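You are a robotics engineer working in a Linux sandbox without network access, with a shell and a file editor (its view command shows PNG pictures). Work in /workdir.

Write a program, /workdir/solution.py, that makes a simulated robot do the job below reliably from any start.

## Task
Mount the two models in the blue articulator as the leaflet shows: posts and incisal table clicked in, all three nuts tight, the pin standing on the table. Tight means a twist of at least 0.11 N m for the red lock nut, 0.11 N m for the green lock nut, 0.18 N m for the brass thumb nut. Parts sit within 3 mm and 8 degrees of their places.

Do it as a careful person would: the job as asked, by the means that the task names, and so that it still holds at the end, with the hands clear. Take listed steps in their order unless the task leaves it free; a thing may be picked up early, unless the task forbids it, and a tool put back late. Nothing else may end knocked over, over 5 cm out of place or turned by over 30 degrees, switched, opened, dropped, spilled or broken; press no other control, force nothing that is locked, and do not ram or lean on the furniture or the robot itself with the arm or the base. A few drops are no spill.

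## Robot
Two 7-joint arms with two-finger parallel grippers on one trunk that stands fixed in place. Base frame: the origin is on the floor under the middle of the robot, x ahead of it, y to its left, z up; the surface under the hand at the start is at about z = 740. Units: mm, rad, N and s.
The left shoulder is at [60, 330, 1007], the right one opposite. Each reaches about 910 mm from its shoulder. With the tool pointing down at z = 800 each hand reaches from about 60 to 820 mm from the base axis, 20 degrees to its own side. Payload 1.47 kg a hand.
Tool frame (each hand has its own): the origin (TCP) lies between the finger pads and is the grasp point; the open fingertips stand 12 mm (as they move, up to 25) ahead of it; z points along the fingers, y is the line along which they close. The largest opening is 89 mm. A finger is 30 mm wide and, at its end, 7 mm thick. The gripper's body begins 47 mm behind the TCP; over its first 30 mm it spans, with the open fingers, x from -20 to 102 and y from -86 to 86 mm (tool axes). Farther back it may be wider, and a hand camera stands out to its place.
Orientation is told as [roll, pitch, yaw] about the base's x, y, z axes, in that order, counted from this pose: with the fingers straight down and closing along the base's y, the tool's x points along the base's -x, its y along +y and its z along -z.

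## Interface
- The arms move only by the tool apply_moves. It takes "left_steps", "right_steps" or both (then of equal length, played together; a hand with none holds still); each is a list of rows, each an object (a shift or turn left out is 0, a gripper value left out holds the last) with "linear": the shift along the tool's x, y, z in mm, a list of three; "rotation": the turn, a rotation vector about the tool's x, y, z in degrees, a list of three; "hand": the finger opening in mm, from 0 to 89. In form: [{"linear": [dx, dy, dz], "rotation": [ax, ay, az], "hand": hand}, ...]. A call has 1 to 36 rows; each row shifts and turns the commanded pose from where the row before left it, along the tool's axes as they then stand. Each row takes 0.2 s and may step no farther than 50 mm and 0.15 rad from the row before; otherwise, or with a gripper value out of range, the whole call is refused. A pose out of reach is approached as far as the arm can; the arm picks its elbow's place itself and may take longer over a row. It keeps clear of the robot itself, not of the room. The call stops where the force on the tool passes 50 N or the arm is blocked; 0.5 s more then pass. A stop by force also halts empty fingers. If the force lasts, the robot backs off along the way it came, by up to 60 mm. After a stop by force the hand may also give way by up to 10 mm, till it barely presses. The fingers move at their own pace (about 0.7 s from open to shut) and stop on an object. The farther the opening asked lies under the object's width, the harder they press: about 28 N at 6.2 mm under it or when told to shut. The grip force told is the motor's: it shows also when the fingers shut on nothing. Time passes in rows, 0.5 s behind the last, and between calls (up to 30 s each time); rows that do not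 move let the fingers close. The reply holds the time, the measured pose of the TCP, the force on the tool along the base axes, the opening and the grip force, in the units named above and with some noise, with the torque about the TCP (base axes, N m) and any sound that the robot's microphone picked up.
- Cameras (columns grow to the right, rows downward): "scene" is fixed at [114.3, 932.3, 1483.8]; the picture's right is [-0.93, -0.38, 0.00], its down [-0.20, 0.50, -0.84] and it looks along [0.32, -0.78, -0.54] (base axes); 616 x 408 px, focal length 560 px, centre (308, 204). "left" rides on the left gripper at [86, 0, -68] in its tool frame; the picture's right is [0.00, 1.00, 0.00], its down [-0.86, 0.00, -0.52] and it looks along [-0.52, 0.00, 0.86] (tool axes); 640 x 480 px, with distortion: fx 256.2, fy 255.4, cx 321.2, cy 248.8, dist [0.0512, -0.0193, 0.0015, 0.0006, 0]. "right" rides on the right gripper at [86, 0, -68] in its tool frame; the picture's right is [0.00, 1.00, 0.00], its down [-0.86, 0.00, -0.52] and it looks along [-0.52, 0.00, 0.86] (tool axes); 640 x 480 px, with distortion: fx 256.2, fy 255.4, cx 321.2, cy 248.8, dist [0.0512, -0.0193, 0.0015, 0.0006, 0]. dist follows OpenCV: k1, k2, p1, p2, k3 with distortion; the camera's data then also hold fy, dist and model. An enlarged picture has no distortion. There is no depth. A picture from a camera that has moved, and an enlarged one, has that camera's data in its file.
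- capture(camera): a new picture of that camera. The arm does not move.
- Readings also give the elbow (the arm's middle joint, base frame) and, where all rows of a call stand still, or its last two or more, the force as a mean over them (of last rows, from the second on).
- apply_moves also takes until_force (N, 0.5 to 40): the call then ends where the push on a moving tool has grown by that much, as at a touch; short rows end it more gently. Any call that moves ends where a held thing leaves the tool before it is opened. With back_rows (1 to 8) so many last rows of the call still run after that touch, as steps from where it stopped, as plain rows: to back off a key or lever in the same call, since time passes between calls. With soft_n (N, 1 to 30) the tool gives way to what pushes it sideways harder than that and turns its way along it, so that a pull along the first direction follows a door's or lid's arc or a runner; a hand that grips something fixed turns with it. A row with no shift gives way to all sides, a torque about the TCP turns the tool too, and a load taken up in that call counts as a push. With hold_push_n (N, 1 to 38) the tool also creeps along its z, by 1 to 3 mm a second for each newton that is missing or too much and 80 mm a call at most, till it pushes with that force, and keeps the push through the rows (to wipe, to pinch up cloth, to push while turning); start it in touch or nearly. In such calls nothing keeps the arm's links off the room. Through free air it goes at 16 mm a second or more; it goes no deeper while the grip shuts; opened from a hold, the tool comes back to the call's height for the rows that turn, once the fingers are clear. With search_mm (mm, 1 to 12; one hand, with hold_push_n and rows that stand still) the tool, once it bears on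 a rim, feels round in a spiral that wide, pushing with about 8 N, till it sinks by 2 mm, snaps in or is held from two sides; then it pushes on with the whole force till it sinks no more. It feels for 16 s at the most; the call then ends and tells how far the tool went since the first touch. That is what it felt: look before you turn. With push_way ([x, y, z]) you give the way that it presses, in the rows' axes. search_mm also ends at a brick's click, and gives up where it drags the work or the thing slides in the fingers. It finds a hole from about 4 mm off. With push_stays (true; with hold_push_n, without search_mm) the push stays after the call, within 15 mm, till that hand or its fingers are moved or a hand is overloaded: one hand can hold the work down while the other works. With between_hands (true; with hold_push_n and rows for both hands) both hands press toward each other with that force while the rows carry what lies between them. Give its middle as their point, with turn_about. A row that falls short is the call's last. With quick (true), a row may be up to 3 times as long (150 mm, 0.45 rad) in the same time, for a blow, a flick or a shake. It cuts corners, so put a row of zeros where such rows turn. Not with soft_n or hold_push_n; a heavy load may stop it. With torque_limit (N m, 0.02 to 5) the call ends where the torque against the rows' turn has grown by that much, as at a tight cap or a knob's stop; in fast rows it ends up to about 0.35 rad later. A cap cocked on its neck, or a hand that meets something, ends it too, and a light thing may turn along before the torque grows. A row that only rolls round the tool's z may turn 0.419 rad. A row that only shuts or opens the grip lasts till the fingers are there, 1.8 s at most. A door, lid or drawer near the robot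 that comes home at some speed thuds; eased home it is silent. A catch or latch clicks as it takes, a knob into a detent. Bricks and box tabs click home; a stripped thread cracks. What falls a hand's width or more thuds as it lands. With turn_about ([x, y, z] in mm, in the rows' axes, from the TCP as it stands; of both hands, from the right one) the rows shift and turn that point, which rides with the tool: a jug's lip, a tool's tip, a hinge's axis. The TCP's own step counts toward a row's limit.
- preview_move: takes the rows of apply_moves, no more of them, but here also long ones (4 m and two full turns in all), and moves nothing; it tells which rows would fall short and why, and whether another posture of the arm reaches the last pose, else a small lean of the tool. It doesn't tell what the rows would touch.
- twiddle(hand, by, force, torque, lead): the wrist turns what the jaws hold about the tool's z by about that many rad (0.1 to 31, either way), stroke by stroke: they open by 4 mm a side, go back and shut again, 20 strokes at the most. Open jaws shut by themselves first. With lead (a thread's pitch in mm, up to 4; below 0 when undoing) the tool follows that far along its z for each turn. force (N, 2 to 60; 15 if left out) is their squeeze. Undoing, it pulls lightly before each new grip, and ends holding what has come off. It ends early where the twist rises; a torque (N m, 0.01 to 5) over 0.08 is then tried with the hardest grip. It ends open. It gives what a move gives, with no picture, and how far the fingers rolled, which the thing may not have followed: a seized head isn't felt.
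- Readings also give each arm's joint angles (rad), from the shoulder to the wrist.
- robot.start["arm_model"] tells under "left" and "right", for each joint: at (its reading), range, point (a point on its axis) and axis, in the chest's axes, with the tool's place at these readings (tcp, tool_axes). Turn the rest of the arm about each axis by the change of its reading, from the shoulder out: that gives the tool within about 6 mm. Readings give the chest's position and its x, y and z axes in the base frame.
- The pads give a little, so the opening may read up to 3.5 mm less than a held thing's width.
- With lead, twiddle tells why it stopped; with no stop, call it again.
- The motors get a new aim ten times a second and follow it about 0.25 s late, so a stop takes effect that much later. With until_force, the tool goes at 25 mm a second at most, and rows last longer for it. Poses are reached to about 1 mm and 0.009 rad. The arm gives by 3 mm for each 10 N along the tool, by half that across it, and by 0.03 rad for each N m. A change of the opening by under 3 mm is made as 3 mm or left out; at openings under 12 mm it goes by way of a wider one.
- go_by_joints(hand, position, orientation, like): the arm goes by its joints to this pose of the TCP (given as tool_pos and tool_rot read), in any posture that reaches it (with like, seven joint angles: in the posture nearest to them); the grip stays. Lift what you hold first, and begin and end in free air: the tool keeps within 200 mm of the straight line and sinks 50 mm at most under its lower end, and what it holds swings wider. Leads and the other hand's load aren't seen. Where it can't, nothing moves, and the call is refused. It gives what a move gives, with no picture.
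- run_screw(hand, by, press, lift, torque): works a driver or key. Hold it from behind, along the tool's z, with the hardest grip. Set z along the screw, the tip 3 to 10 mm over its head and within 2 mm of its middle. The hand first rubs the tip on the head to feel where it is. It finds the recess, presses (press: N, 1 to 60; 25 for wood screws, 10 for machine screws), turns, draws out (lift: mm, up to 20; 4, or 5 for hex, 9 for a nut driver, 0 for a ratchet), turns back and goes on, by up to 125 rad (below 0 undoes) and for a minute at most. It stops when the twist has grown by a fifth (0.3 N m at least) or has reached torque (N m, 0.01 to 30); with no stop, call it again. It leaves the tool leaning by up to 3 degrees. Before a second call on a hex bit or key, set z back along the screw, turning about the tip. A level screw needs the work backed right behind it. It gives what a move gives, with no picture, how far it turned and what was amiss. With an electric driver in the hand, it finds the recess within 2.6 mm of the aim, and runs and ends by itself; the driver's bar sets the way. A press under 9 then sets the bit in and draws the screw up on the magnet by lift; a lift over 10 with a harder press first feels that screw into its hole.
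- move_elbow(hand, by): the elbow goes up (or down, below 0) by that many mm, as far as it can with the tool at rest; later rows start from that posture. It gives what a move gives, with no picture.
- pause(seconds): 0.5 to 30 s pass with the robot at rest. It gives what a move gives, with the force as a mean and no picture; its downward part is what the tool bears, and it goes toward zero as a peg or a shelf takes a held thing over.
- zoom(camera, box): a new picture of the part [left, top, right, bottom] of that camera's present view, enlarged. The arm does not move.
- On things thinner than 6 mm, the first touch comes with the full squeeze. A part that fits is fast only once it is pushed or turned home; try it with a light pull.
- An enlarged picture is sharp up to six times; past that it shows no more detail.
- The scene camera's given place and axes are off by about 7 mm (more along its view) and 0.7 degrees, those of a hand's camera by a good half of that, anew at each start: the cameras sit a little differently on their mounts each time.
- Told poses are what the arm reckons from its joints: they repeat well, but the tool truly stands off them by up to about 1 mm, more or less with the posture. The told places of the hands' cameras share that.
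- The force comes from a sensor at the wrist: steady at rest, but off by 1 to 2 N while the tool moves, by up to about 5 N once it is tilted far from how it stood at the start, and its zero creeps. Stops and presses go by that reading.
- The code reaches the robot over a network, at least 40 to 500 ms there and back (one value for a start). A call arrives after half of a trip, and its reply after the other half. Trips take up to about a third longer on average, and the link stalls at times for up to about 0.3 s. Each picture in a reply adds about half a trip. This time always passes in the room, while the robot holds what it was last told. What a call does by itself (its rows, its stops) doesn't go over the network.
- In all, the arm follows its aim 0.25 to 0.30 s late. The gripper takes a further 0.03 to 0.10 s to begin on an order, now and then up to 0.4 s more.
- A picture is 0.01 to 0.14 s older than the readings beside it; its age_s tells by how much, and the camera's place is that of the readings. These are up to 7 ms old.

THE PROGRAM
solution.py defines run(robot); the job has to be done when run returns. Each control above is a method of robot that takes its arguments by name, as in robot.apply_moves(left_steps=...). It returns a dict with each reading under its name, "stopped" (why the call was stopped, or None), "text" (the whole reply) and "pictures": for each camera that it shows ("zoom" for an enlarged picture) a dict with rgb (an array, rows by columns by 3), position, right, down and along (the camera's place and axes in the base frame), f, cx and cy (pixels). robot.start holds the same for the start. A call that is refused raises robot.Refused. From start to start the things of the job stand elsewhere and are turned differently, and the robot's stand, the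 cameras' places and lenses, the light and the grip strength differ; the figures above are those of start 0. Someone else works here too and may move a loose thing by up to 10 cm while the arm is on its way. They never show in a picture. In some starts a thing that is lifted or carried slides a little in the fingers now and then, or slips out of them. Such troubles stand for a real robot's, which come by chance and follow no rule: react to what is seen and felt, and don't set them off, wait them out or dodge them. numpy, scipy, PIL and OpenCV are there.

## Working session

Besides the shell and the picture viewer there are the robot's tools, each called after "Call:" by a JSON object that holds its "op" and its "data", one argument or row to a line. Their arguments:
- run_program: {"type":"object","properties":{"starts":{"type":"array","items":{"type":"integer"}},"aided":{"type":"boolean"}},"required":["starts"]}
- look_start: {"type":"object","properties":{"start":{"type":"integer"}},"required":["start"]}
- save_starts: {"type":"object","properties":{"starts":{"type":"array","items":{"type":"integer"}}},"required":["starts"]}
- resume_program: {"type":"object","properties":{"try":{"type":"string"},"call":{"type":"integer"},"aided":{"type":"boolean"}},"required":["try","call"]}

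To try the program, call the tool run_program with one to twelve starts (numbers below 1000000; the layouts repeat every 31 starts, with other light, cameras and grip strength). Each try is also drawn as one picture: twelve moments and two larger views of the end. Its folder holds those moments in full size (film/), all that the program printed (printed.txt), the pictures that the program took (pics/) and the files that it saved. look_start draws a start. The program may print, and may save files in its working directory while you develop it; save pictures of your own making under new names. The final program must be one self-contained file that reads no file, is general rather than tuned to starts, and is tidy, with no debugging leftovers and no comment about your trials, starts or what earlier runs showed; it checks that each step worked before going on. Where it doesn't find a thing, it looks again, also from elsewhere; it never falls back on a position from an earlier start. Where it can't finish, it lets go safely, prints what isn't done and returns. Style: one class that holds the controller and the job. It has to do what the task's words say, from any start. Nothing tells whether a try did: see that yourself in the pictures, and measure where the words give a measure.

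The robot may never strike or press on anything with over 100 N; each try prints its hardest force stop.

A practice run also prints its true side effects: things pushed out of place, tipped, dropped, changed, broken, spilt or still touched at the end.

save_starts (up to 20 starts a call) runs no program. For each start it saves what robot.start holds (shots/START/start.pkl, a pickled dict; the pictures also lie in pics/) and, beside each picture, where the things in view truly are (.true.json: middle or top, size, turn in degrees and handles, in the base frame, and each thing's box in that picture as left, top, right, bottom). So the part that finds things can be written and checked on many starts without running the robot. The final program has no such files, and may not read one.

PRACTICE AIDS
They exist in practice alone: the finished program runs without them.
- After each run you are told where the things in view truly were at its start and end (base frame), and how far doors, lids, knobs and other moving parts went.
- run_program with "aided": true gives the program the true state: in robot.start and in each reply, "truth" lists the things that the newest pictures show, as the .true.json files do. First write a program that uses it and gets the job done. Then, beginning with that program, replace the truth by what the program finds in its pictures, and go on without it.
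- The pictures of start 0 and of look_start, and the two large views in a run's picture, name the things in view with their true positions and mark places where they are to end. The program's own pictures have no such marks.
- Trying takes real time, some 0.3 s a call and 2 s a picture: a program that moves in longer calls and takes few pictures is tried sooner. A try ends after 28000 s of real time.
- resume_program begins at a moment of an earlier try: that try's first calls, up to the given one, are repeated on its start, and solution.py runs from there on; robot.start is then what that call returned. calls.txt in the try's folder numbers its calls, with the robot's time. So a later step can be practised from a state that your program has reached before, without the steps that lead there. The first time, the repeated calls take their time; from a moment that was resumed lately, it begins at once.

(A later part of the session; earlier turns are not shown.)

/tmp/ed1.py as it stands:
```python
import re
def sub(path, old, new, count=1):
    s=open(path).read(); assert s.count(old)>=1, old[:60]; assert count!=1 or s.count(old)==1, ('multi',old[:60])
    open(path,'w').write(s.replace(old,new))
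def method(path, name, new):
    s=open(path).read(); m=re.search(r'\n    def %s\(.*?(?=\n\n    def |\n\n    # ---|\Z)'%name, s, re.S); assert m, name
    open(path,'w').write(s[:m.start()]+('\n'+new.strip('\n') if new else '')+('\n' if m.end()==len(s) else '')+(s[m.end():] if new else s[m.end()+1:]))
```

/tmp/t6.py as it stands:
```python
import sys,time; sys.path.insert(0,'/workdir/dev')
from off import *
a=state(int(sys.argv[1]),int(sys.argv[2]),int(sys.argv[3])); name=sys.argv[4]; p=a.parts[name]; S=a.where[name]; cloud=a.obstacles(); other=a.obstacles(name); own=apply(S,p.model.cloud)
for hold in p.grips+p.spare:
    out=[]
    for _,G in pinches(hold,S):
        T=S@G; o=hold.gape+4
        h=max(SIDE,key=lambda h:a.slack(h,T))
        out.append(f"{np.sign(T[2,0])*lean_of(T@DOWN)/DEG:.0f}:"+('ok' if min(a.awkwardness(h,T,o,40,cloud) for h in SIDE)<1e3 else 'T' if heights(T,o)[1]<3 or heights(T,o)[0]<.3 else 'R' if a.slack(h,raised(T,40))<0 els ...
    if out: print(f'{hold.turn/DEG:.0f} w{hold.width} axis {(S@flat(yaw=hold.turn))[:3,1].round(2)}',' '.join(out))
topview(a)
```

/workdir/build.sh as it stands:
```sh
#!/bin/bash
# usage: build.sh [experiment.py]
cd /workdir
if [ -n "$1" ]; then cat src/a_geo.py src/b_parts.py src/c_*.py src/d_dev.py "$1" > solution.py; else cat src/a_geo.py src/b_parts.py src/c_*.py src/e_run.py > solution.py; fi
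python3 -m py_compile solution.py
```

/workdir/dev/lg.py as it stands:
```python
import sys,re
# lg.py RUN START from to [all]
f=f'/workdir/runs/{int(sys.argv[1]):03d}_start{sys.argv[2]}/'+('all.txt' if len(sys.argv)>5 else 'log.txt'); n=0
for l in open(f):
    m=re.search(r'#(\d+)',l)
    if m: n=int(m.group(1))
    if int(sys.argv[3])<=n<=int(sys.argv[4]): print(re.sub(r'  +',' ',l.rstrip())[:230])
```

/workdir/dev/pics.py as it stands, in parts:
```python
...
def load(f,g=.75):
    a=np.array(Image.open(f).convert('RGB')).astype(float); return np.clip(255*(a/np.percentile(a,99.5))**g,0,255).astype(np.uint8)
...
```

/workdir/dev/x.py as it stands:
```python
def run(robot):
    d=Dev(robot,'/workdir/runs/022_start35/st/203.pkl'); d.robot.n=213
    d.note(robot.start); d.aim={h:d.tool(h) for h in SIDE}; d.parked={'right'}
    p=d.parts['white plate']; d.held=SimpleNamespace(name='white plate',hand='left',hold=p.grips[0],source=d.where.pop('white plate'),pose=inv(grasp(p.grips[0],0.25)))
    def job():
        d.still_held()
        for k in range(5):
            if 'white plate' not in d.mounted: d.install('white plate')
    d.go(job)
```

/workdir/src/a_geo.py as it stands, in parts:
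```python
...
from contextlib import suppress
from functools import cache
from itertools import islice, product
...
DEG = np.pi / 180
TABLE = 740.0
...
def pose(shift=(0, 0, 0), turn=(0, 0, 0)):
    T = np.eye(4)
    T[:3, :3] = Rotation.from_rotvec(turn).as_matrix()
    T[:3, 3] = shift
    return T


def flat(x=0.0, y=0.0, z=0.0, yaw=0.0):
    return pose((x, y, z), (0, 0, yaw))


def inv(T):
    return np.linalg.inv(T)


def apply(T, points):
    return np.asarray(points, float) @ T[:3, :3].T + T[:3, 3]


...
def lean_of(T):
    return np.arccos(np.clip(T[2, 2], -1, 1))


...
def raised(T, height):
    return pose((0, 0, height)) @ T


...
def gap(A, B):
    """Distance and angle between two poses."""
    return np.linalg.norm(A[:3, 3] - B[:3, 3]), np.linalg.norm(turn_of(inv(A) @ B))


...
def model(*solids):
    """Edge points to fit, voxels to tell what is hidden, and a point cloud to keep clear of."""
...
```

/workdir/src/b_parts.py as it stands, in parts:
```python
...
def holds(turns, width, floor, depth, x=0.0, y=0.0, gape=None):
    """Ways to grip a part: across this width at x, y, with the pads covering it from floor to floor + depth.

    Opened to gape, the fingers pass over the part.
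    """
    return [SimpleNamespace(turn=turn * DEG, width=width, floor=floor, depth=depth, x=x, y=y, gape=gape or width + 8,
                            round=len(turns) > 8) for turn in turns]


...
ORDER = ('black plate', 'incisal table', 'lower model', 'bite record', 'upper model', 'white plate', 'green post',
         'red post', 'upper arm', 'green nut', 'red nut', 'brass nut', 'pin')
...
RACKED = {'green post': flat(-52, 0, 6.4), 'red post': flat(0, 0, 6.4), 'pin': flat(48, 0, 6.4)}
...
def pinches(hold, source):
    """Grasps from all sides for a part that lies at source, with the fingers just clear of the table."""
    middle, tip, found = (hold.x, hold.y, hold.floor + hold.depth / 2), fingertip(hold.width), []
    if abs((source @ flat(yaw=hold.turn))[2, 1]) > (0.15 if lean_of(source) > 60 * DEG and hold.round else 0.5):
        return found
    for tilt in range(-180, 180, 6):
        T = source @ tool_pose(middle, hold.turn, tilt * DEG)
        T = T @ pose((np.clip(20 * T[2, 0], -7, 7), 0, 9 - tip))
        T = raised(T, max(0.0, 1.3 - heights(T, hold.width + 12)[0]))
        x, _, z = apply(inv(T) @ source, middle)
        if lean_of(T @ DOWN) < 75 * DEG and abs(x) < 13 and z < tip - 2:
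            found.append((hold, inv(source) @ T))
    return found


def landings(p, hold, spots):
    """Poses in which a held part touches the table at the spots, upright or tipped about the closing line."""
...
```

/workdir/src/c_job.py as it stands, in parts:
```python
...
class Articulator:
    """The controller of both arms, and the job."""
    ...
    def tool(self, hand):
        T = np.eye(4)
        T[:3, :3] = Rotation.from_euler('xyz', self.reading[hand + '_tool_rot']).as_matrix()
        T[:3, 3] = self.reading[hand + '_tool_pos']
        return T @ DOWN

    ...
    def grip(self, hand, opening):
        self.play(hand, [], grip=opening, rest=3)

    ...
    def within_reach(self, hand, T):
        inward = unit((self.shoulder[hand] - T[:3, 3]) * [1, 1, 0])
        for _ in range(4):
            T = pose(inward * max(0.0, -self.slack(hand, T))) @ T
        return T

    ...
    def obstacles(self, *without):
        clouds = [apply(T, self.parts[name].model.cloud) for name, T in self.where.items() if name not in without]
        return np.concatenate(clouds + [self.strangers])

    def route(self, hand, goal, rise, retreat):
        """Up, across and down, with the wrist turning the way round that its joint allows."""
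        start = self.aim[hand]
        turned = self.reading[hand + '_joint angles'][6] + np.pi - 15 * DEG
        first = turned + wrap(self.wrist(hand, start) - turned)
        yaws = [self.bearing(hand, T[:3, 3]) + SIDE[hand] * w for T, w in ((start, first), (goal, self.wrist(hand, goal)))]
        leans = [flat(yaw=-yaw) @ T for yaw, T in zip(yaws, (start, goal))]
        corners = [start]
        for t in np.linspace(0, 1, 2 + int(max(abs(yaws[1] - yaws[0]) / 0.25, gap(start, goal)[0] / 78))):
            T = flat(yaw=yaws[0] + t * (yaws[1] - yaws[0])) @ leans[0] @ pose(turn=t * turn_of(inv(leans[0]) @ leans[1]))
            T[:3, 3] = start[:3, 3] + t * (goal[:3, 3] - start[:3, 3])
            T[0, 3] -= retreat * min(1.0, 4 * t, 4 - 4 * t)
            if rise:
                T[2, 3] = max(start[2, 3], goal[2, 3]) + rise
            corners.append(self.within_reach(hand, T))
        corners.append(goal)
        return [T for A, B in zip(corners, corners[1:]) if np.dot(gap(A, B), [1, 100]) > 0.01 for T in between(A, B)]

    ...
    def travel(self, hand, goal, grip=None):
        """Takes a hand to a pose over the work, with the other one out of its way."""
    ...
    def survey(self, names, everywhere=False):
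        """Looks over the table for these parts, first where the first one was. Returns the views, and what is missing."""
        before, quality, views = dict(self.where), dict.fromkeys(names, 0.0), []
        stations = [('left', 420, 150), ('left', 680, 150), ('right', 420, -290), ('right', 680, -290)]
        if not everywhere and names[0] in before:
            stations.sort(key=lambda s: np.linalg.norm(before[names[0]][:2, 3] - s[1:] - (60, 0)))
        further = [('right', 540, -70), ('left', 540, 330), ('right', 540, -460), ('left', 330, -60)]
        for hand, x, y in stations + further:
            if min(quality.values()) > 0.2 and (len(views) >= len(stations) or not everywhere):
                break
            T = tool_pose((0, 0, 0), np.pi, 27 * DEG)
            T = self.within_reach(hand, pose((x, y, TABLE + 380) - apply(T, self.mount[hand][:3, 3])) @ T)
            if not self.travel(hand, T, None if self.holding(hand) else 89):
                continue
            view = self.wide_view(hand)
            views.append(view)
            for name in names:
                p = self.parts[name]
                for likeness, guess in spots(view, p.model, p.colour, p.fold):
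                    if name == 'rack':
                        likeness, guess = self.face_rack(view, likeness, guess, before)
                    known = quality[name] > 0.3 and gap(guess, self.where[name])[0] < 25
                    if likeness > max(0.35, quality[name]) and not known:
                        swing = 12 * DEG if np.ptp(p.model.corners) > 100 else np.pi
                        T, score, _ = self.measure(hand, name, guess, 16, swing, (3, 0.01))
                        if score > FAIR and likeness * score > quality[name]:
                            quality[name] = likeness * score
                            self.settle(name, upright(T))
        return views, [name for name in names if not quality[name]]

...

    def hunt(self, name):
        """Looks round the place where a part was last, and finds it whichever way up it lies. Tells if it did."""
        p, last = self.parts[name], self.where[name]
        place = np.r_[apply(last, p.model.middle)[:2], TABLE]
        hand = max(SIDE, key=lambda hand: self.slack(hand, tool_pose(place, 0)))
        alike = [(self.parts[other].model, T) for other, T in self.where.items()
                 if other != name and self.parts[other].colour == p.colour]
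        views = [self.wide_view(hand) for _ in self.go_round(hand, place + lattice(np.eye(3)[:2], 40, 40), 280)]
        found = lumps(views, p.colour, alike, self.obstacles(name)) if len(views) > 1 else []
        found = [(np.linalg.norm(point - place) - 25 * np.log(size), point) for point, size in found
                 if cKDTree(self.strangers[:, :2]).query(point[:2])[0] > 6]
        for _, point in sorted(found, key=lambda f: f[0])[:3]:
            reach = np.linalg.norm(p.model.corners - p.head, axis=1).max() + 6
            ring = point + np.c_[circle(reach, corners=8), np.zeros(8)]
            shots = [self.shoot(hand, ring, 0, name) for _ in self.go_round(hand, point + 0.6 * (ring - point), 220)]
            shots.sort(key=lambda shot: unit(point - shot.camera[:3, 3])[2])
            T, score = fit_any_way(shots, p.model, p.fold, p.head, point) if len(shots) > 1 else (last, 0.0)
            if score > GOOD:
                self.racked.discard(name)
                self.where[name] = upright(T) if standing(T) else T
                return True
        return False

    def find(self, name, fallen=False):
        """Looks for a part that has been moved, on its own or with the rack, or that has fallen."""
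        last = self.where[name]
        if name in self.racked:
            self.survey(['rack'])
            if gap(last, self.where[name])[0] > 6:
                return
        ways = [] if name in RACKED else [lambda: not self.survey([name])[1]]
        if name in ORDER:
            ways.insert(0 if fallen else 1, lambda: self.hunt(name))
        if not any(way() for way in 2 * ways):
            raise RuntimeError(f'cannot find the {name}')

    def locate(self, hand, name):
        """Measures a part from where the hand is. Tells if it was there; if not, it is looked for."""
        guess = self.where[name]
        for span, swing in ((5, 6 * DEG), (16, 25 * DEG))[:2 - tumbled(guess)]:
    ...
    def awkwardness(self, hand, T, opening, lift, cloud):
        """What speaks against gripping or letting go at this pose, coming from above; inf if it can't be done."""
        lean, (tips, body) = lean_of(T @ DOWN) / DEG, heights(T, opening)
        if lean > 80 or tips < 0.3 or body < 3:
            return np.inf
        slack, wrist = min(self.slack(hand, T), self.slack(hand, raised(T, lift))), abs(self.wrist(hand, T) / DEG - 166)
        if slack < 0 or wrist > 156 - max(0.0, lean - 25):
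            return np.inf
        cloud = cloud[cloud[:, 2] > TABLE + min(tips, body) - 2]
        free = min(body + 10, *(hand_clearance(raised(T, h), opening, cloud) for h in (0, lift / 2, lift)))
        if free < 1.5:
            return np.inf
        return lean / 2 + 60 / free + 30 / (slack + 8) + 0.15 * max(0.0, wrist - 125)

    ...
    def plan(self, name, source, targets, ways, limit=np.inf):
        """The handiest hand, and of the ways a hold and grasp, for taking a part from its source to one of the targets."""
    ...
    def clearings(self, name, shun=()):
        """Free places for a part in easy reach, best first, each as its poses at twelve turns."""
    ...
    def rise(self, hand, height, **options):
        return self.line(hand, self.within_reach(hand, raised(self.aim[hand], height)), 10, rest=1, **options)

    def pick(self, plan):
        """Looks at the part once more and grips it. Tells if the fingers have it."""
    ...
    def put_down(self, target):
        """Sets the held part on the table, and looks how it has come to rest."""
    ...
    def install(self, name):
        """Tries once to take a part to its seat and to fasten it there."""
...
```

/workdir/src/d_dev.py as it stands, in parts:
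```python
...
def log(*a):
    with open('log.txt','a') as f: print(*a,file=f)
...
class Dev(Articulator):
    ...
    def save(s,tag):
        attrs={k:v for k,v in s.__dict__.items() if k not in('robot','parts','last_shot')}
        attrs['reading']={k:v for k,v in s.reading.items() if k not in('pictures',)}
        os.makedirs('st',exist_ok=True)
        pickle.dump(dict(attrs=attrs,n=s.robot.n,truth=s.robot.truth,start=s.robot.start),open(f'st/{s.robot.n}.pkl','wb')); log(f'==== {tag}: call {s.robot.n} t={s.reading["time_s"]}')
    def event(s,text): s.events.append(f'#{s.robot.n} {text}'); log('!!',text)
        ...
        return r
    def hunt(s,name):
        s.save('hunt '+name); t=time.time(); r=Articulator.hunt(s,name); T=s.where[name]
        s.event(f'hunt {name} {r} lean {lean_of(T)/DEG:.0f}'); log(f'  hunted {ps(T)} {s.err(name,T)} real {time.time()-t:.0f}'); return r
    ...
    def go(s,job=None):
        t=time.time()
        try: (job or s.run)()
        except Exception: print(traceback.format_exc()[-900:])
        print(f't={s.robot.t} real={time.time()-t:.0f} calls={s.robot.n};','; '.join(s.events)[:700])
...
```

View /tmp/m.png

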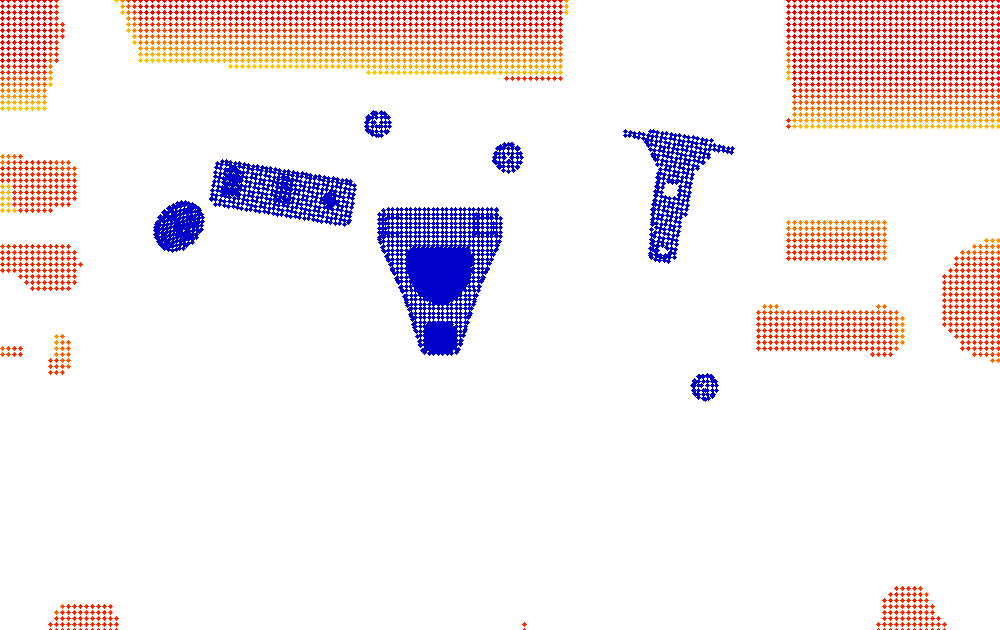

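```bash
cd /workdir && cat > /tmp/ed5.py <<'EOF'
import sys; sys.path.insert(0,'/tmp')
from ed1 import *
B='src/b_parts.py'
sub(B,"""    if abs((source @ flat(yaw=hold.turn))[2, 1]) > (0.15 if lean_of(source) > 60 * DEG and hold.round else 0.5):
        return found
""","")
sub(B,""", gape=gape or width + 8,
                            round=len(turns) > 8) for turn in turns]""",""", gape=gape or width + 8)
            for turn in turns]""")
EOF
python3 /tmp/ed5.py; ./build.sh dev/x.py; python3 /tmp/t6.py 24 35 235 "white plate" | cut -c1-260 | head -13
```

```text
0 w52 axis [-0.86  0.1   0.5 ] 43:R 47:R 52:R 57:R -57:T -52:T -48:T -44:R -40:R -36:R -33:R -31:R -30:R 30:R 31:R 33:R 36:R 39:R
15 w52 axis [-0.88  0.32  0.36] 43:R 48:R 54:R 59:R 65:R 70:T -71:T -65:T -60:T -54:T -49:T -44:T -39:O -34:O -30:O -26:O -23:R -21:R 21:R 23:R 25:R 29:R 33:R 38:R
30 w52 axis [-0.83  0.52  0.2 ] 43:R 49:R 55:R 61:R 66:R 72:T -72:T -67:T -61:T -55:T -49:T -43:T -38:O -32:O -27:O -21:O -17:O -13:O -11:O 13:O 16:O 21:O 26:R 32:R 37:R
45 w52 axis [-0.73  0.68  0.02] 43:R 49:R 55:R 61:R 67:R 73:R -71:T -65:T -59:T -53:T -47:T -41:T -35:O -29:O -23:O -17:O -11:O -5:O 2:O 7:O 13:O 19:O 25:O 31:R 37:R
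60 w52 axis [-0.58  0.8  -0.16] 43:R 49:R 55:R 61:R 67:R 73:T -72:T -66:T -60:T -54:T -48:T -42:T -37:O -31:O -25:O -20:O -15:O -11:O 9:O 11:O 15:O 20:O 26:O 32:O 37:R
75 w52 axis [-0.39  0.86 -0.32] 43:R 49:R 54:R 60:R 65:R 71:T -70:T -64:T -58:T -53:T -47:T -42:T -37:ok -32:ok -28:ok -24:ok -21:ok -19:ok 19:ok 21:ok 24:ok 28:O 33:ok 38:R
90 w52 axis [-0.17  0.87 -0.47] 43:R 48:R 52:R 57:R 62:R -65:T -60:T -55:T -50:T -46:T -41:W17 -37:W17 -34:W17 -31:ok -29:ok -28:ok 28:ok 30:ok 32:ok 35:W17 39:R
180 w52 axis [ 0.86 -0.1  -0.5 ] -43:R -39:R -36:R -33:R -31:R -30:R 30:R 31:R 33:R 36:R 40:R 44:R 48:R 52:R 57:R -57:T -52:T -47:T
195 w52 axis [ 0.88 -0.32 -0.36] -43:T -38:R -33:R -29:R -25:R -23:R -21:R 21:R 23:R 26:O 30:O 34:O 39:O 44:O 49:O 54:O 60:O 65:O 71:T -70:T -65:T -59:T -54:T -48:T
210 w52 axis [ 0.83 -0.52 -0.2 ] -43:T -37:R -32:R -26:R -21:O -16:O -13:O 11:O 13:O 17:O 21:O 27:O 32:O 38:O 43:O 49:O 55:O 61:O 67:O 72:T -72:T -66:T -61:T -55:T -49:T
225 w52 axis [ 0.73 -0.68 -0.02] -43:T -37:R -31:R -25:O -19:O -13:O -7:O -2:O 5:O 11:O 17:O 23:O 29:O 35:O 41:O 47:O 53:O 59:O 65:O 71:O -73:T -67:T -61:T -55:T -49:T
240 w52 axis [ 0.58 -0.8   0.16] -43:T -37:R -32:O -26:O -20:O -15:O -11:O -9:O 11:O 15:O 20:O 25:O 31:O 37:O 42:ok 48:ok 54:ok 60:ok 66:ok 72:T -73:T -67:T -61:T -55:T -49:T
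255 w52 axis [ 0.39 -0.86  0.32] -43:T -38:R -33:ok -28:O -24:ok -21:ok -19:ok 19:ok 21:ok 24:ok 28:ok 32:ok 37:ok 42:ok 47:ok 53:ok 58:ok 64:ok 70:T -71:T -65:T -60:T -54:T -49:T
```

```bash
cd /workdir && cat > /tmp/ed6.py <<'EOF'
import sys; sys.path.insert(0,'/tmp')
from ed1 import *
C='src/c_job.py'
sub(C,"for h in (0, lift / 2, lift)))","for h in (0, 8, 20, lift)))")
EOF
python3 /tmp/ed6.py; cat > dev/x.py <<'EOF'
def run(robot):
    d=Dev(robot,'/workdir/runs/024_start35/st/235.pkl')
    def job():
        for k in range(5):
            if 'white plate' not in d.mounted: d.install('white plate')
    d.go(job)
EOF
./build.sh dev/x.py; tail -2 runs/024_start35/calls.txt
```

```text
234 420.4 s apply_moves
235 420.6 s zoom
```

Call:
{"op": "resume_program", "data": {
  "try": "024_start35",
  "call": 235,
  "aided": true
}}

```text
start 35: the program ran to its end; ended at 627 s after 85 calls; force stops 0; side effects: none; picture: runs/025_start35/film.png
truly, at the start (base frame, mm): articulator frame middle [628.0, 8.0, 750.0], turned -89.0 degrees; incisal pin middle [700.0, 112.0, 789.0], turned -99.0 degrees; black mounting plate middle [468.0, 134.0, 746.0], turned 41.0 degrees; white mounting plate middle [708.0, 308.0, 755.0], turned 21.0 degrees; yellow lower model middle [571.0, 268.0, 752.0], turned -111.0 degrees; purple bite record middle [410.0, -134.0, 744.0], turned -14.0 degrees; green upper model middle [500.0, 36.0, 754.0], turned -76.0 degrees; upper arm middle [701.0, -231.0, 748.0], turned -99.0 degrees; red post middle [710.0, 157.0, 793.0], turned -99.0 degrees; red lock nut middle [777.0, 62.0, 747.0], turned 82.0 degrees; green post middle [718.0, 208.0, 793.0], turned -99.0 degrees; green lock nut middle [512.0, -264.0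, 747.0], turned 67.0 degrees; incisal table middle [548.0, 134.0, 747.0], turned 152.0 degrees; brass thumb nut middle [742.0, -68.0, 747.0], turned 20.0 degrees; small steel ring middle [549.0, 395.0, 767.0], turned -90.0 degrees; large steel ring middle [549.0, 475.0, 767.0], turned -90.0 degrees
truly, at the end (base frame, mm): white mounting plate middle [628.0, 0.0, 828.0], turned 3.0 degrees; green post middle [718.0, 208.0, 793.0], turned -99.0 degrees; green lock nut middle [512.0, -264.0, 747.0], turned 67.0 degrees; left incisor segment middle [569.0, -436.0, 765.0], turned -90.0 degrees; blue model base middle [599.0, -560.0, 755.0], turned -90.0 degrees; bridge die middle [569.0, -402.0, 763.0], turned -90.0 degrees; three-tooth segment middle [570.0, -368.0, 765.0], turned -90.0 degrees; die rack middle [569.0, -385.0, 749.0], turned -90.0 degrees; premolar die middle [569.0, -334.0, 763.0], turned -90.0 degrees; die rack middle [569.0, -745.0, 749.0], turned -90.0 degrees; leaflet middle [868.0, -560.0, 873.0], turned -90.0 degrees
ile "solution.py", line 1675, in go
    try: (job or s.run)()
         ~~~~~~~~~~~~~~^^
  File "solution.py", line 1687, in job
    if 'white plate' not in d.mounted: d.install('white plate')
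                                       ~~~~~~~~~^^^^^^^^^^^^^^^
  File "solution.py", line 1628, in install
    s.save(name); return Articulator.install(s,name)
                         ~~~~~~~~~~~~~~~~~~~^^^^^^^^
  File "solution.py", line 1501, in install
    return self.set_aside(name)
           ~~~~~~~~~~~~~~^^^^^^
  File "solution.py", line 1647, in set_aside
    def set_aside(s,name,*a): s.event('aside '+name); return Articulator.set_aside(s,name,*a)
                                                             ~~~~~~~~~~~~~~~~~~~~~^^^^^^^^^^^
  File "solution.py", line 1290, in set_aside
    raise RuntimeError(f'cannot get hold of the {name}')
RuntimeError: cannot get hold of the white plate

t=626.2 real=240 calls=320; #235 aside white plate; #236 fly short 224 mm; #287 hunt white plate False lean 137; #287 survey ['white plate']; #320 pick failed white plate; #320 aside white plate
```

```bash
cd /workdir && python3 dev/lg.py 25 35 235 250 all | cut -c1-330; grep -v "^   #" runs/025_start35/log.txt | cut -c1-170 | head -30; grep "^   #" runs/025_start35/log.txt | cut -c1-250 | head
```

```text
 #236 t=435.4 l [615.3, 41.3, 848.1] F [0.5, 0.1, 0.0] w 88.3 | M [0.02, 0.03, 0.01] [ 1.7 1.5 -1.5 2.1 -0.8 -0.6 2.6]
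 #238 t=438.5 l move_elbow by=150 [615.3, 41.6, 848.0] F [1.3, 0.4, -0.2] w 88.3 | M [0.0, 0.05, -0.03] [ 1.4 0.9 -0.7 2.1 0.8 -0.6 0.6]
 #239 t=447.8 l [599.9, 233.5, 929.0] F [0.8, 0.2, 0.2] w 88.3 | M [-0.02, 0.09, 0.03] [-0.9 0.4 1.3 2. -0.7 0.9 -2.1]
 #240 t=448.8 l [600.0, 233.3, 928.6] F [0.7, 0.0, -0.2] w 88.3 | M [0.0, 0.09, 0.03] [-0.9 0.4 1.3 2. -0.7 0.9 -2.1]
 #242 t=450.3 l move_elbow by=150 [599.8, 233.7, 929.3] F [0.4, 0.3, 0.2] w 88.3 | left hand out of reach, approached as far as the arm can: row 1 M [-0.04, 0.07, 0.03] [-0.7 0.3 1. 2. -0.5 0.8 -2.3]
 #243 t=454.5 l [460.9, 529.9, 986.3] F [0.4, 0.2, -0.2] w 88.3 | M [-0.02, 0.04, 0.03] [-1.1 -0.1 0.6 2.1 0.1 1.2 -1.6]
 #244 t=457.6 l [671.1, 268.9, 941.0] F [0.4, 0.3, 0.1] w 88.3 | M [-0.05, 0.04, 0.01] [-0.5 0.7 0.8 1.4 -0.3 1.3 -1.5]
 #246 t=461.0 l [684.3, 241.9, 941.1] F [0.7, 0.1, 0.2] w 88.3 | M [-0.02, 0.09, 0.02] [-0.2 0.6 0.5 1.3 -0.3 1.3 -0.3]
 #248 t=464.8 l [629.0, 224.5, 936.3] F [0.5, 0.0, 0.3] w 88.3 | M [-0.01, 0.09, 0.04] [-0. 0.3 0.3 1.9 -0.5 0.8 1.2]
 #250 t=469.2 l [652.0, 307.2, 934.6] F [0.5, 0.3, 0.3] w 88.3 | M [-0.04, 0.07, 0.0] [-0.2 0.4 0.2 1.6 0.1 1.1 1.8]
==== white plate: call 235 t=420.4
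!! aside white plate
PICK white plate left lean 78 hand lean 64 turn 255 cost 107
!! fly short 224 mm
  #237 measure white plate 0.01 [674.1 257.5 763.8] rpy[145.7 -27.9 -72.9] d=[4.2 0.4 2.9] err[ 39.8 249.5 -75.1] -4
==== hunt white plate: call 237 t=435.4
  #261 any way 5 shots 0.18 [847.6 224.5 807.4] rpy[ 10.3 -48.3 -85.7] from [830. 221. 825.]
  #272 any way 5 shots 0.10 [563.7 493.3 768.5] rpy[ 64.6 -48.5 -19. ] from [583. 508. 785.]
  #285 any way 5 shots 0.10 [650.2 450.6 842. ] rpy[ 56.3 -12.9 143.4] from [662. 441. 853.]
!! hunt white plate False lean 137
  hunted [675.1 262.6 763.8] rpy[145.6 -27.9 -78.8]  err[ 40.  255.2 -75.1] -10 real 113
!! survey ['white plate']
  #290 measure white plate 0.29 [703.5 109.9 739.2] rpy[  0.1   0.1 -36.3] d=[ 1.5  1.9 -0.8] err[ 75.5 109.9 -73.8] -39
  #297 measure white plate 0.20 [ 567.  -335.3  739.5] rpy[ 0.1 -0.1 -4.4] d=[ 0.   3.7 -0.5] err[ -61.  -335.3  -73.5] -7
  #298 measure white plate 0.32 [612.6  78.4 740. ] rpy[-0.1 -0.1 -8. ] d=[ 1.2  3.3 -0. ] err[-15.4  78.5 -73. ] -11
  #301 measure white plate 0.17 [ 571.4 -335.5  739.4] rpy[-0.1  0.1 -9.2] d=[-1.6  3.5 -0.6] err[ -56.5 -335.5  -73.6] -12
  #302 measure white plate 0.13 [ 570.5 -437.2  739.2] rpy[ 0.   0.  -4.2] d=[-2.5 -2.2 -0.8] err[ -57.5 -437.2  -73.8] -7
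  #305 measure white plate 0.30 [702.8 116.1 739.4] rpy[  0.   -0.  -31.9] d=[-2.2 -0.9 -0.6] err[ 74.8 116.1 -73.6] -35
  #306 measure white plate 0.13 [ 565.8 -339.   739.3] rpy[-0.  -0.1 -0.9] d=[-4.2  3.  -0.7] err[ -62.2 -339.   -73.7] -4
  #310 measure white plate 0.52 [705.3 104.  739.2] rpy[-0.   0.  -0.3] d=[ 0.3  5.  -0.8] err[ 77.3 104.  -73.8] -3
  #314 measure white plate 0.17 [ 570.6 -434.1  739.1] rpy[ 0.  -0.   0.9] d=[ 0.6 -5.1 -0.9] err[ -57.4 -434.1  -73.9] -2
  #315 measure white plate 0.13 [ 572.7 -330.3  739. ] rpy[0.  0.1 5.6] d=[ 2.7  2.7 -1. ] err[ -55.2 -330.3  -74. ] 3
  #320 measure white plate 0.18 [ 574.1 -337.5  740.3] rpy[-0.3  0.2 -0.9] d=[1.4 4.7 0.3] err[ -53.9 -337.5  -72.7] -4
!! pick failed white plate
==== white plate: call 320 t=626.2
!! aside white plate
   #238 t=438.5 l move_elbow by=150 [615.3, 41.6, 848.0] F [1.3, 0.4, -0.2] w 88.3 |  [ 1.4  0.9 -0.7  2.1  0.8 -0.6  0.6]
   #242 t=450.3 l move_elbow by=150 [599.8, 233.7, 929.3] F [0.4, 0.3, 0.2] w 88.3 | left hand out of reach, approached as far as the arm can: row 1 [-0.7  0.3  1.   2.  -0.5  0.8 -2.3]
   #278 t=553.5 l move_elbow by=150 [632.5, 420.0, 993.4] F [0.9, 0.1, 0.4] w 88.3 | left hand out of reach, approached as far as the arm can: row 1 [-1.   0.3  1.   1.8 -0.5  1.  -2.3]
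```

```bash
cd /workdir && cat > /tmp/ed7.py <<'EOF'
import sys; sys.path.insert(0,'/tmp')
from ed1 import *
C='src/c_job.py'; D='src/d_dev.py'
sub(C,"""                    known = quality[name] > 0.3 and gap(guess, self.where[name])[0] < 25
                    if likeness > max(0.35, quality[name]) and not known:
""","""                    known = quality[name] > 0.3 and gap(guess, self.where[name])[0] < 25
                    taken = not everywhere and name in ORDER and self.distance(guess[None, :3, 3], name) < 8
                    if likeness > max(0.35, quality[name]) and not known and not taken:
""")
sub(C,"""    def route(self""","""    def distance(self, points, *without):
        \"\"\"How near the points come to anything, as seen from above.\"\"\"
        return cKDTree(self.obstacles(*without)[:, :2]).query(points[:, :2])[0].min()

    def route(self""")
sub(C,'''    def hunt(self, name):
        """Looks round the place where a part was last, and finds it whichever way up it lies. Tells if it did."""
        p, last = self.parts[name], self.where[name]
        place = np.r_[apply(last, p.model.middle)[:2], TABLE]
''','''    def hunt(self, name, place):
        """Looks round a place for a part, whichever way up it may lie. Tells if it is found."""
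        p, place = self.parts[name], np.r_[place[:2], TABLE]
''')
sub(C,"if len(shots) > 1 else (last, 0.0)","if len(shots) > 1 else (None, 0.0)")
method(C,'find','''
    def find(self, name, fallen=False):
        """Looks for a part that has been moved, on its own or with the rack, or that has fallen."""
        last = apply(self.where[name], self.parts[name].model.middle)
        if name in self.racked:
            self.survey(['rack'])
            if np.linalg.norm(apply(self.where[name], self.parts[name].model.middle) - last) > 6:
                return
        places = sorted(product((450, 690), (-280, 0, 280)), key=lambda place: np.linalg.norm(last[:2] - place))
        ways = [partial(self.hunt, name, place) for place in [last] + places + [last] if name in ORDER]
        if name not in RACKED:
            ways.insert(int(fallen), lambda: not self.survey([name])[1])
            ways.append(lambda: not self.survey([name])[1])
        if not any(way() for way in ways):
            raise RuntimeError(f'cannot find the {name}')
''')
sub('src/a_geo.py',"from functools import cache","from functools import cache, partial")
sub(D,"""def hunt(s,name):
        s.save('hunt '+name); t=time.time(); r=Articulator.hunt(s,name)""","""def hunt(s,name,place):
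        s.save('hunt '+name); t=time.time(); r=Articulator.hunt(s,name,place)""")
EOF
python3 /tmp/ed7.py; cat > dev/drop.py <<'EOF'
class Clumsy(Dev):
    drops={}; flips=()
    def carry(s,target):
        n,h=s.held.name,s.held.hand
        if n in s.drops:
            share,tilt=s.drops.pop(n); height=max(55,s.parts[n].entry+20)
            goal=s.within_reach(h,raised(target@inv(s.held.pose),height)); A=s.aim[h].copy()
            A[:2,3]+=share*(goal-A)[:2,3]; A[2,3]=max(A[2,3]+30,goal[2,3]); s.travel(h,s.within_reach(h,A@pose(turn=(0,-tilt*DEG,0))))
            s.event(f'DROP {n} at {s.tool(h)[:3,3].round()}'); s.grip(h,89)
            s.grip(h,0)
        return Dev.carry(s,target)
    def install(s,name):
        if name in s.flips:
            s.flips.remove(name); p,S=s.parts[name],s.where[name]; best=None
            for spots in [[flat(*S[:2,3],TABLE,y*DEG) for y in range(0,360,30)]]+list(islice(s.clearings(name),3)):
                for hold in (p.grips+p.spare)[::1 if len(p.grips)<9 else 3]:
                    best=s.plan(name,S,[T for T in landings(p,hold,spots) if lean_of(T)>103*DEG],pinches(hold,S),best.cost if best else np.inf) or best
                if best: break
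            s.event(f'FLIP {name} {bool(best)}')
            if best and s.pick(best): s.rise(best.hand,40); s.put_down(best.target)
            return
        return Dev.install(s,name)
def run(robot):
    d=Clumsy(robot); x=robot.start['truth'][0]['centre'][0]; k=int(os.getcwd().split('start')[-1].split('/')[0])%4 if 'start' in os.getcwd() else int(x)%4
    d.drops=[{'green post':(.3,0),'red post':(.05,0),'incisal table':(.4,60),'red nut':(.5,60)},
             {'pin':(.3,0),'green post':(.7,0),'bite record':(.9,30),'green nut':(.3,60)},
             {'pin':(.05,0),'red post':(.5,0),'white plate':(.4,60),'brass nut':(.95,0)},
             {'pin':(.6,0),'green post':(.1,0),'upper model':(.4,60),'upper arm':(.5,50)}][k]
    d.flips=[['black plate','upper model'],['lower model','red nut'],['bite record','upper arm'],['incisal table','white plate']][k]
    log('CASE',k,os.getcwd()); d.go()
EOF
./build.sh dev/drop.py; grep -m1 -o "'/[^']*'" runs/024_start35/printed.txt; python3 - <<'EOF'
import pickle
for s in (35,36,37,38,39,40,41,42):
    d=pickle.load(open(sorted(__import__('glob').glob(f'/workdir/runs/022_start{s}/st/*.pkl'))[0],'rb')); t=d['start']['truth'][0]; print(s,t['name'],t['centre'],int(t['centre'][0])%4)
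EOF
```

```text
35 articulator frame [628.0, 8.0, 750.0] 0
36 articulator frame [563.0, -93.0, 750.0] 3
37 articulator frame [567.0, -115.0, 750.0] 3
38 articulator frame [601.0, -82.0, 750.0] 1
39 articulator frame [613.0, -139.0, 750.0] 1
40 articulator frame [629.0, -24.0, 750.0] 1
41 articulator frame [609.0, -133.0, 750.0] 1
42 articulator frame [559.0, -208.0, 750.0] 3
```

```bash
cd /workdir && sed -i "s/k=int(os.getcwd.*else int(x)%4/k=int(x)%4/" dev/drop.py && ./build.sh dev/drop.py && python3 - <<'EOF'
import pickle,glob
for d in glob.glob('/workdir/runs/02[0-2]_start*'):
    d0=pickle.load(open(sorted(glob.glob(d+'/st/*.pkl'))[0],'rb')); t=d0['start']['truth'][0]; print(int(d.split('start')[1])%31,int(t['centre'][0]),int(t['centre'][0])%4,end=' | ')
EOF
```

```text
14 662 2 | 5 563 3 | 10 609 1 | 12 553 1 | 7 601 1 | 6 567 3 | 11 559 3 | 4 628 0 | 13 615 3 | 1 698 2 | 2 666 2 | 15 661 1 | 3 716 0 | 0 556 0 | 8 613 1 | 9 629 1 | 14 662 2 | 
```

Call:
{"op": "run_program", "data": {
  "starts": [66,67,69,64],
  "aided": true
}}

```text
start 66: the program ran to its end; ended at 1596 s after 662 calls; force stops 0; side effects: none; picture: runs/026_start66/film.png
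truly, at the start (base frame, mm): articulator frame middle [628.0, 8.0, 750.0], turned -89.0 degrees; incisal pin middle [700.0, 111.0, 789.0], turned -99.0 degrees; black mounting plate middle [468.0, 134.0, 746.0], turned 41.0 degrees; white mounting plate middle [709.0, 308.0, 755.0], turned 21.0 degrees; yellow lower model middle [571.0, 268.0, 752.0], turned -111.0 degrees; purple bite record middle [410.0, -134.0, 744.0], turned -14.0 degrees; green upper model middle [500.0, 36.0, 754.0], turned -76.0 degrees; upper arm middle [701.0, -232.0, 748.0], turned -99.0 degrees; red post middle [710.0, 157.0, 793.0], turned -99.0 degrees; red lock nut middle [777.0, 62.0, 747.0], turned 82.0 degrees; green post middle [718.0, 208.0, 793.0], turned -99.0 degrees; green lock nut middle [512.0, -264.0, 747.0], turned 67.0 degrees; incisal table middle [548.0, 133.0, 747.0], turned 152.0 degrees; brass thumb nut middle [742.0, -68.0, 747.0], turned 20.0 degrees; small steel ring middle [549.0, 395.0, 767.0], turned -90.0 degrees; large steel ring middle [549.0, 475.0, 767.0], turned -90.0 degrees
truly, at the end (base frame, mm): articulator frame middle [618.0, -1.0, 750.0], turned -89.0 degrees; incisal pin middle [700.0, 111.0, 789.0], turned -99.0 degrees; black mounting plate middle [625.0, -1.0, 758.0], turned 91.0 degrees; white mounting plate middle [626.0, -1.0, 824.0], turned 91.0 degrees; yellow lower model middle [625.0, -1.0, 772.0], turned -89.0 degrees; purple bite record middle [622.0, -1.0, 784.0], turned -89.0 degrees; green upper model middle [625.0, -1.0, 800.0], turned -89.0 degrees; upper arm middle [701.0, -232.0, 748.0], turned -99.0 degrees; red post middle [710.0, 157.0, 793.0], turned -99.0 degrees; red lock nut middle [777.0, 62.0, 747.0], turned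 82.0 degrees; green post middle [706.0, 131.0, 811.0], turned -99.0 degrees; incisal table middle [563.0, -2.0, 760.0], turned -89.0 degrees; brass thumb nut middle [742.0, -68.0, 747.0], turned 20.0 degrees; large steel ring middle [549.0, 475.0, 767.0], turned -90.0 degrees; left incisor segment middle [569.0, -436.0, 765.0], turned -90.0 degrees; blue model base middle [599.0, -560.0, 755.0], turned -90.0 degrees
Stopped: cannot find the green post. Not done: green post, red post, upper arm, green nut, red nut, brass nut, pin
t=1595.8 real=1723 calls=662; #71 FLIP black plate False; #71 shift [-10. -10.] []; #113 DROP incisal table at [422. -31. 838.]; #163 hunt incisal table False lean 0; #163 survey ['incisal table']; #171 set_in failed incisal table; #262 FLIP upper model True; #309 hunt upper model True lean 14; #309 aside upper model; #397 DROP green post at [704. 132. 889.]; #433 hunt green post False lean 0; #483 hunt green post False lean 0; #515 hunt green post False lean 0; #545 hunt green post False lean 0; #578 hunt green post False lean 0; #602 hunt green post False lean 0; #624 hunt green post False lean 0; #661 hunt green post False lean 0

start 67: the program ran to its end; ended at 1580 s after 566 calls; force stops 0; side effects: none; picture: runs/026_start67/film.png
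truly, at the start (base frame, mm): articulator frame middle [563.0, -93.0, 750.0], turned -92.0 degrees; incisal pin middle [706.0, -36.0, 789.0], turned -86.0 degrees; black mounting plate middle [393.0, -90.0, 746.0], turned -176.0 degrees; white mounting plate middle [560.0, 167.0, 755.0], turned -149.0 degrees; yellow lower model middle [350.0, 44.0, 752.0], turned -104.0 degrees; purple bite record middle [472.0, -258.0, 744.0], turned -96.0 degrees; green upper model middle [499.0, 74.0, 754.0], turned -83.0 degrees; upper arm middle [668.0, -333.0, 748.0], turned -17.0 degrees; red post middle [706.0, 11.0, 793.0], turned -86.0 degrees; red lock nut middle [447.0, -177.0, 747.0], turned -3.0 degrees; green post middle [703.0, 63.0, 793.0], turned -86.0 degrees; green lock nut middle [573.0, 46.0, 747.0], turned -115.0 degrees; incisal table middle [632.0, -202.0, 747.0], turned 165.0 degrees; brass thumb nut middle [355.0, -205.0, 747.0], turned -67.0 degrees; premolar die middle [519.0, -484.0, 763.0], turned -90.0 degrees; small steel ring middle [499.0, 245.0, 767.0], turned -90.0 degrees
truly, at the end (base frame, mm): articulator frame middle [563.0, -92.0, 750.0], turned -92.0 degrees; incisal pin middle [706.0, -36.0, 789.0], turned -86.0 degrees; black mounting plate middle [570.0, -93.0, 758.0], turned -92.0 degrees; white mounting plate middle [570.0, -93.0, 824.0], turned -92.0 degrees; yellow lower model middle [569.0, -92.0, 772.0], turned -92.0 degrees; purple bite record middle [566.0, -93.0, 784.0], turned -92.0 degrees; green upper model middle [569.0, -93.0, 800.0], turned -92.0 degrees; upper arm middle [668.0, -333.0, 748.0], turned -17.0 degrees; red post middle [706.0, 11.0, 793.0], turned -86.0 degrees; red lock nut middle [447.0, -177.0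, 747.0], turned -3.0 degrees; green post middle [694.0, 43.0, 811.0], turned -85.0 degrees; green lock nut middle [573.0, 46.0, 747.0], turned -115.0 degrees; incisal table middle [508.0, -90.0, 760.0], turned 178.0 degrees; brass thumb nut middle [355.0, -205.0, 747.0], turned -67.0 degrees; three-tooth segment middle [520.0, -518.0, 765.0], turned -90.0 degrees; bridge die middle [519.0, -552.0, 763.0], turned -90.0 degrees
Stopped: cannot find the green post. Not done: green post, red post, upper arm, green nut, red nut, brass nut, pin
t=1579.3 real=1598 calls=566; #91 FLIP incisal table False; #187 DROP upper model at [450. -55. 873.]; #212 hunt upper model True lean 0; #212 set_in failed upper model; #238 FLIP white plate False; #280 DROP green post at [689.  43. 888.]; #320 hunt green post False lean 0; #363 hunt green post False lean 0; #402 hunt green post False lean 0; #426 hunt green post False lean 0; #449 hunt green post False lean 0; #494 hunt green post False lean 0; #532 hunt green post False lean 0; #565 hunt green post False lean 0

start 69: the program ran to its end; ended at 1054 s after 479 calls; force stops 0; side effects: none; picture: runs/026_start69/film.png
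truly, at the start (base frame, mm): articulator frame middle [601.0, -82.0, 750.0], turned -87.0 degrees; incisal pin middle [753.0, -6.0, 789.0], turned -94.0 degrees; black mounting plate middle [434.0, -90.0, 746.0], turned 143.0 degrees; white mounting plate middle [594.0, 196.0, 755.0], turned 0.0 degrees; yellow lower model middle [383.0, 113.0, 752.0], turned -110.0 degrees; purple bite record middle [394.0, -214.0, 744.0], turned -69.0 degrees; green upper model middle [608.0, 54.0, 754.0], turned 64.0 degrees; upper arm middle [740.0, -293.0, 748.0], turned -90.0 degrees; red post middle [759.0, 41.0, 793.0], turned -94.0 degrees; red lock nut middle [591.0, -182.0, 747.0], turned 39.0 degrees; green post middle [762.0, 93.0, 793.0], turned -94.0 degrees; green lock nut middle [631.0, -338.0, 747.0], turned 128.0 degrees; incisal table middle [536.0, -240.0, 747.0], turned 0.0 degrees; brass thumb nut middle [471.0, 59.0, 747.0], turned -78.0 degrees; premolar die middle [569.0, -434.0, 763.0], turned -90.0 degrees; small steel ring middle [549.0, 295.0, 767.0], turned -90.0 degrees
truly, at the end (base frame, mm): articulator frame middle [601.0, -82.0, 750.0], turned -87.0 degrees; incisal pin middle [753.0, -6.0, 789.0], turned -94.0 degrees; black mounting plate middle [608.0, -82.0, 758.0], turned -87.0 degrees; white mounting plate middle [608.0, -82.0, 824.0], turned 94.0 degrees; yellow lower model middle [607.0, -82.0, 772.0], turned -87.0 degrees; purple bite record middle [604.0, -82.0, 784.0], turned 93.0 degrees; green upper model middle [607.0, -82.0, 800.0], turned -86.0 degrees; upper arm middle [740.0, -293.0, 748.0], turned -90.0 degrees; red post middle [759.0, 41.0, 793.0], turned -94.0 degrees; red lock nut middle [591.0, -182.0, 747.0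], turned 39.0 degrees; green post middle [708.0, 7.0, 747.0], turned -44.0 degrees; green lock nut middle [631.0, -338.0, 747.0], turned 128.0 degrees; incisal table middle [545.0, -85.0, 760.0], turned 2.0 degrees; brass thumb nut middle [471.0, 59.0, 747.0], turned -78.0 degrees; left incisor segment middle [570.0, -536.0, 765.0], turned -90.0 degrees; bridge die middle [569.0, -502.0, 763.0], turned -90.0 degrees
Stopped: cannot get hold of the green post. Not done: green post, red post, upper arm, green nut, red nut, brass nut, pin
t=1053.7 real=1074 calls=479; #76 pick failed black plate; #79 survey ['black plate']; #83 pick failed black plate; #146 FLIP lower model True; #197 hunt lower model True lean 180; #197 aside lower model; #244 hunt lower model True lean 0; #278 DROP bite record at [ 578. -103.  856.]; #302 hunt bite record True lean 11; #302 set_in failed bite record; #302 review; #302 aside bite record; #344 hunt bite record True lean 0; #344 review; #443 DROP green post at [687. -59. 888.]; #473 hunt green post True lean 90; #473 set_in failed green post; #473 review; #478 aside green post

start 64: the program ran to its end; ended at 844 s after 424 calls; force stops 0; side effects: none; picture: runs/026_start64/film.png
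truly, at the start (base frame, mm): articulator frame middle [666.0, 51.0, 750.0], turned -92.0 degrees; incisal pin middle [774.0, 187.0, 789.0], turned -62.0 degrees; black mounting plate middle [479.0, 59.0, 746.0], turned -13.0 degrees; white mounting plate middle [607.0, 155.0, 755.0], turned 88.0 degrees; yellow lower model middle [552.0, 254.0, 752.0], turned -61.0 degrees; purple bite record middle [418.0, -98.0, 744.0], turned -87.0 degrees; green upper model middle [805.0, -41.0, 754.0], turned -56.0 degrees; upper arm middle [720.0, -205.0, 748.0], turned 91.0 degrees; red post middle [755.0, 229.0, 793.0], turned -62.0 degrees; red lock nut middle [550.0, 83.0, 747.0], turned 86.0 degrees; green post middle [731.0, 276.0, 793.0], turned -62.0 degrees; green lock nut middle [832.0, -172.0, 747.0], turned 140.0 degrees; incisal table middle [558.0, -124.0, 747.0], turned -20.0 degrees; brass thumb nut middle [657.0, -97.0, 747.0], turned 117.0 degrees; premolar die middle [619.0, -334.0, 763.0], turned -90.0 degrees; three-tooth segment middle [620.0, -368.0, 765.0], turned -90.0 degrees
truly, at the end (base frame, mm): articulator frame middle [612.0, 23.0, 750.0], turned -91.0 degrees; incisal pin middle [774.0, 187.0, 789.0], turned -62.0 degrees; black mounting plate middle [619.0, 23.0, 758.0], turned -91.0 degrees; white mounting plate middle [619.0, 23.0, 824.0], turned 89.0 degrees; yellow lower model middle [618.0, 22.0, 772.0], turned -91.0 degrees; purple bite record middle [615.0, 23.0, 784.0], turned 88.0 degrees; green upper model middle [618.0, 23.0, 800.0], turned -93.0 degrees; upper arm middle [720.0, -205.0, 748.0], turned 91.0 degrees; red post middle [703.0, 205.0, 747.0], turned -34.0 degrees; red lock nut middle [550.0, 83.0, 747.0],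 turned 86.0 degrees; green post middle [671.0, -24.0, 791.0], turned -91.0 degrees; green lock nut middle [832.0, -172.0, 747.0], turned 140.0 degrees; incisal table middle [557.0, 24.0, 760.0], turned 89.0 degrees; brass thumb nut middle [657.0, -97.0, 747.0], turned 117.0 degrees; large steel ring middle [599.0, 475.0, 767.0], turned -90.0 degrees; small steel ring middle [599.0, 395.0, 767.0], turned -90.0 degrees
Stopped: cannot get hold of the red post. Not done: red post, upper arm, green nut, red nut, brass nut, pin
t=843.8 real=908 calls=424; #71 shift [-55. -30.] []; #115 held incisal table 0.87 5mm 1deg; #168 FLIP bite record True; #216 hunt bite record True lean 0; #242 aside upper model; #293 DROP white plate at [612. 103. 890.]; #319 hunt white plate True lean 0; #319 set_in failed white plate; #319 review; #399 DROP red post at [711. 148. 889.]; #423 hunt red post True lean 90; #423 set_in failed red post; #423 aside red post
```

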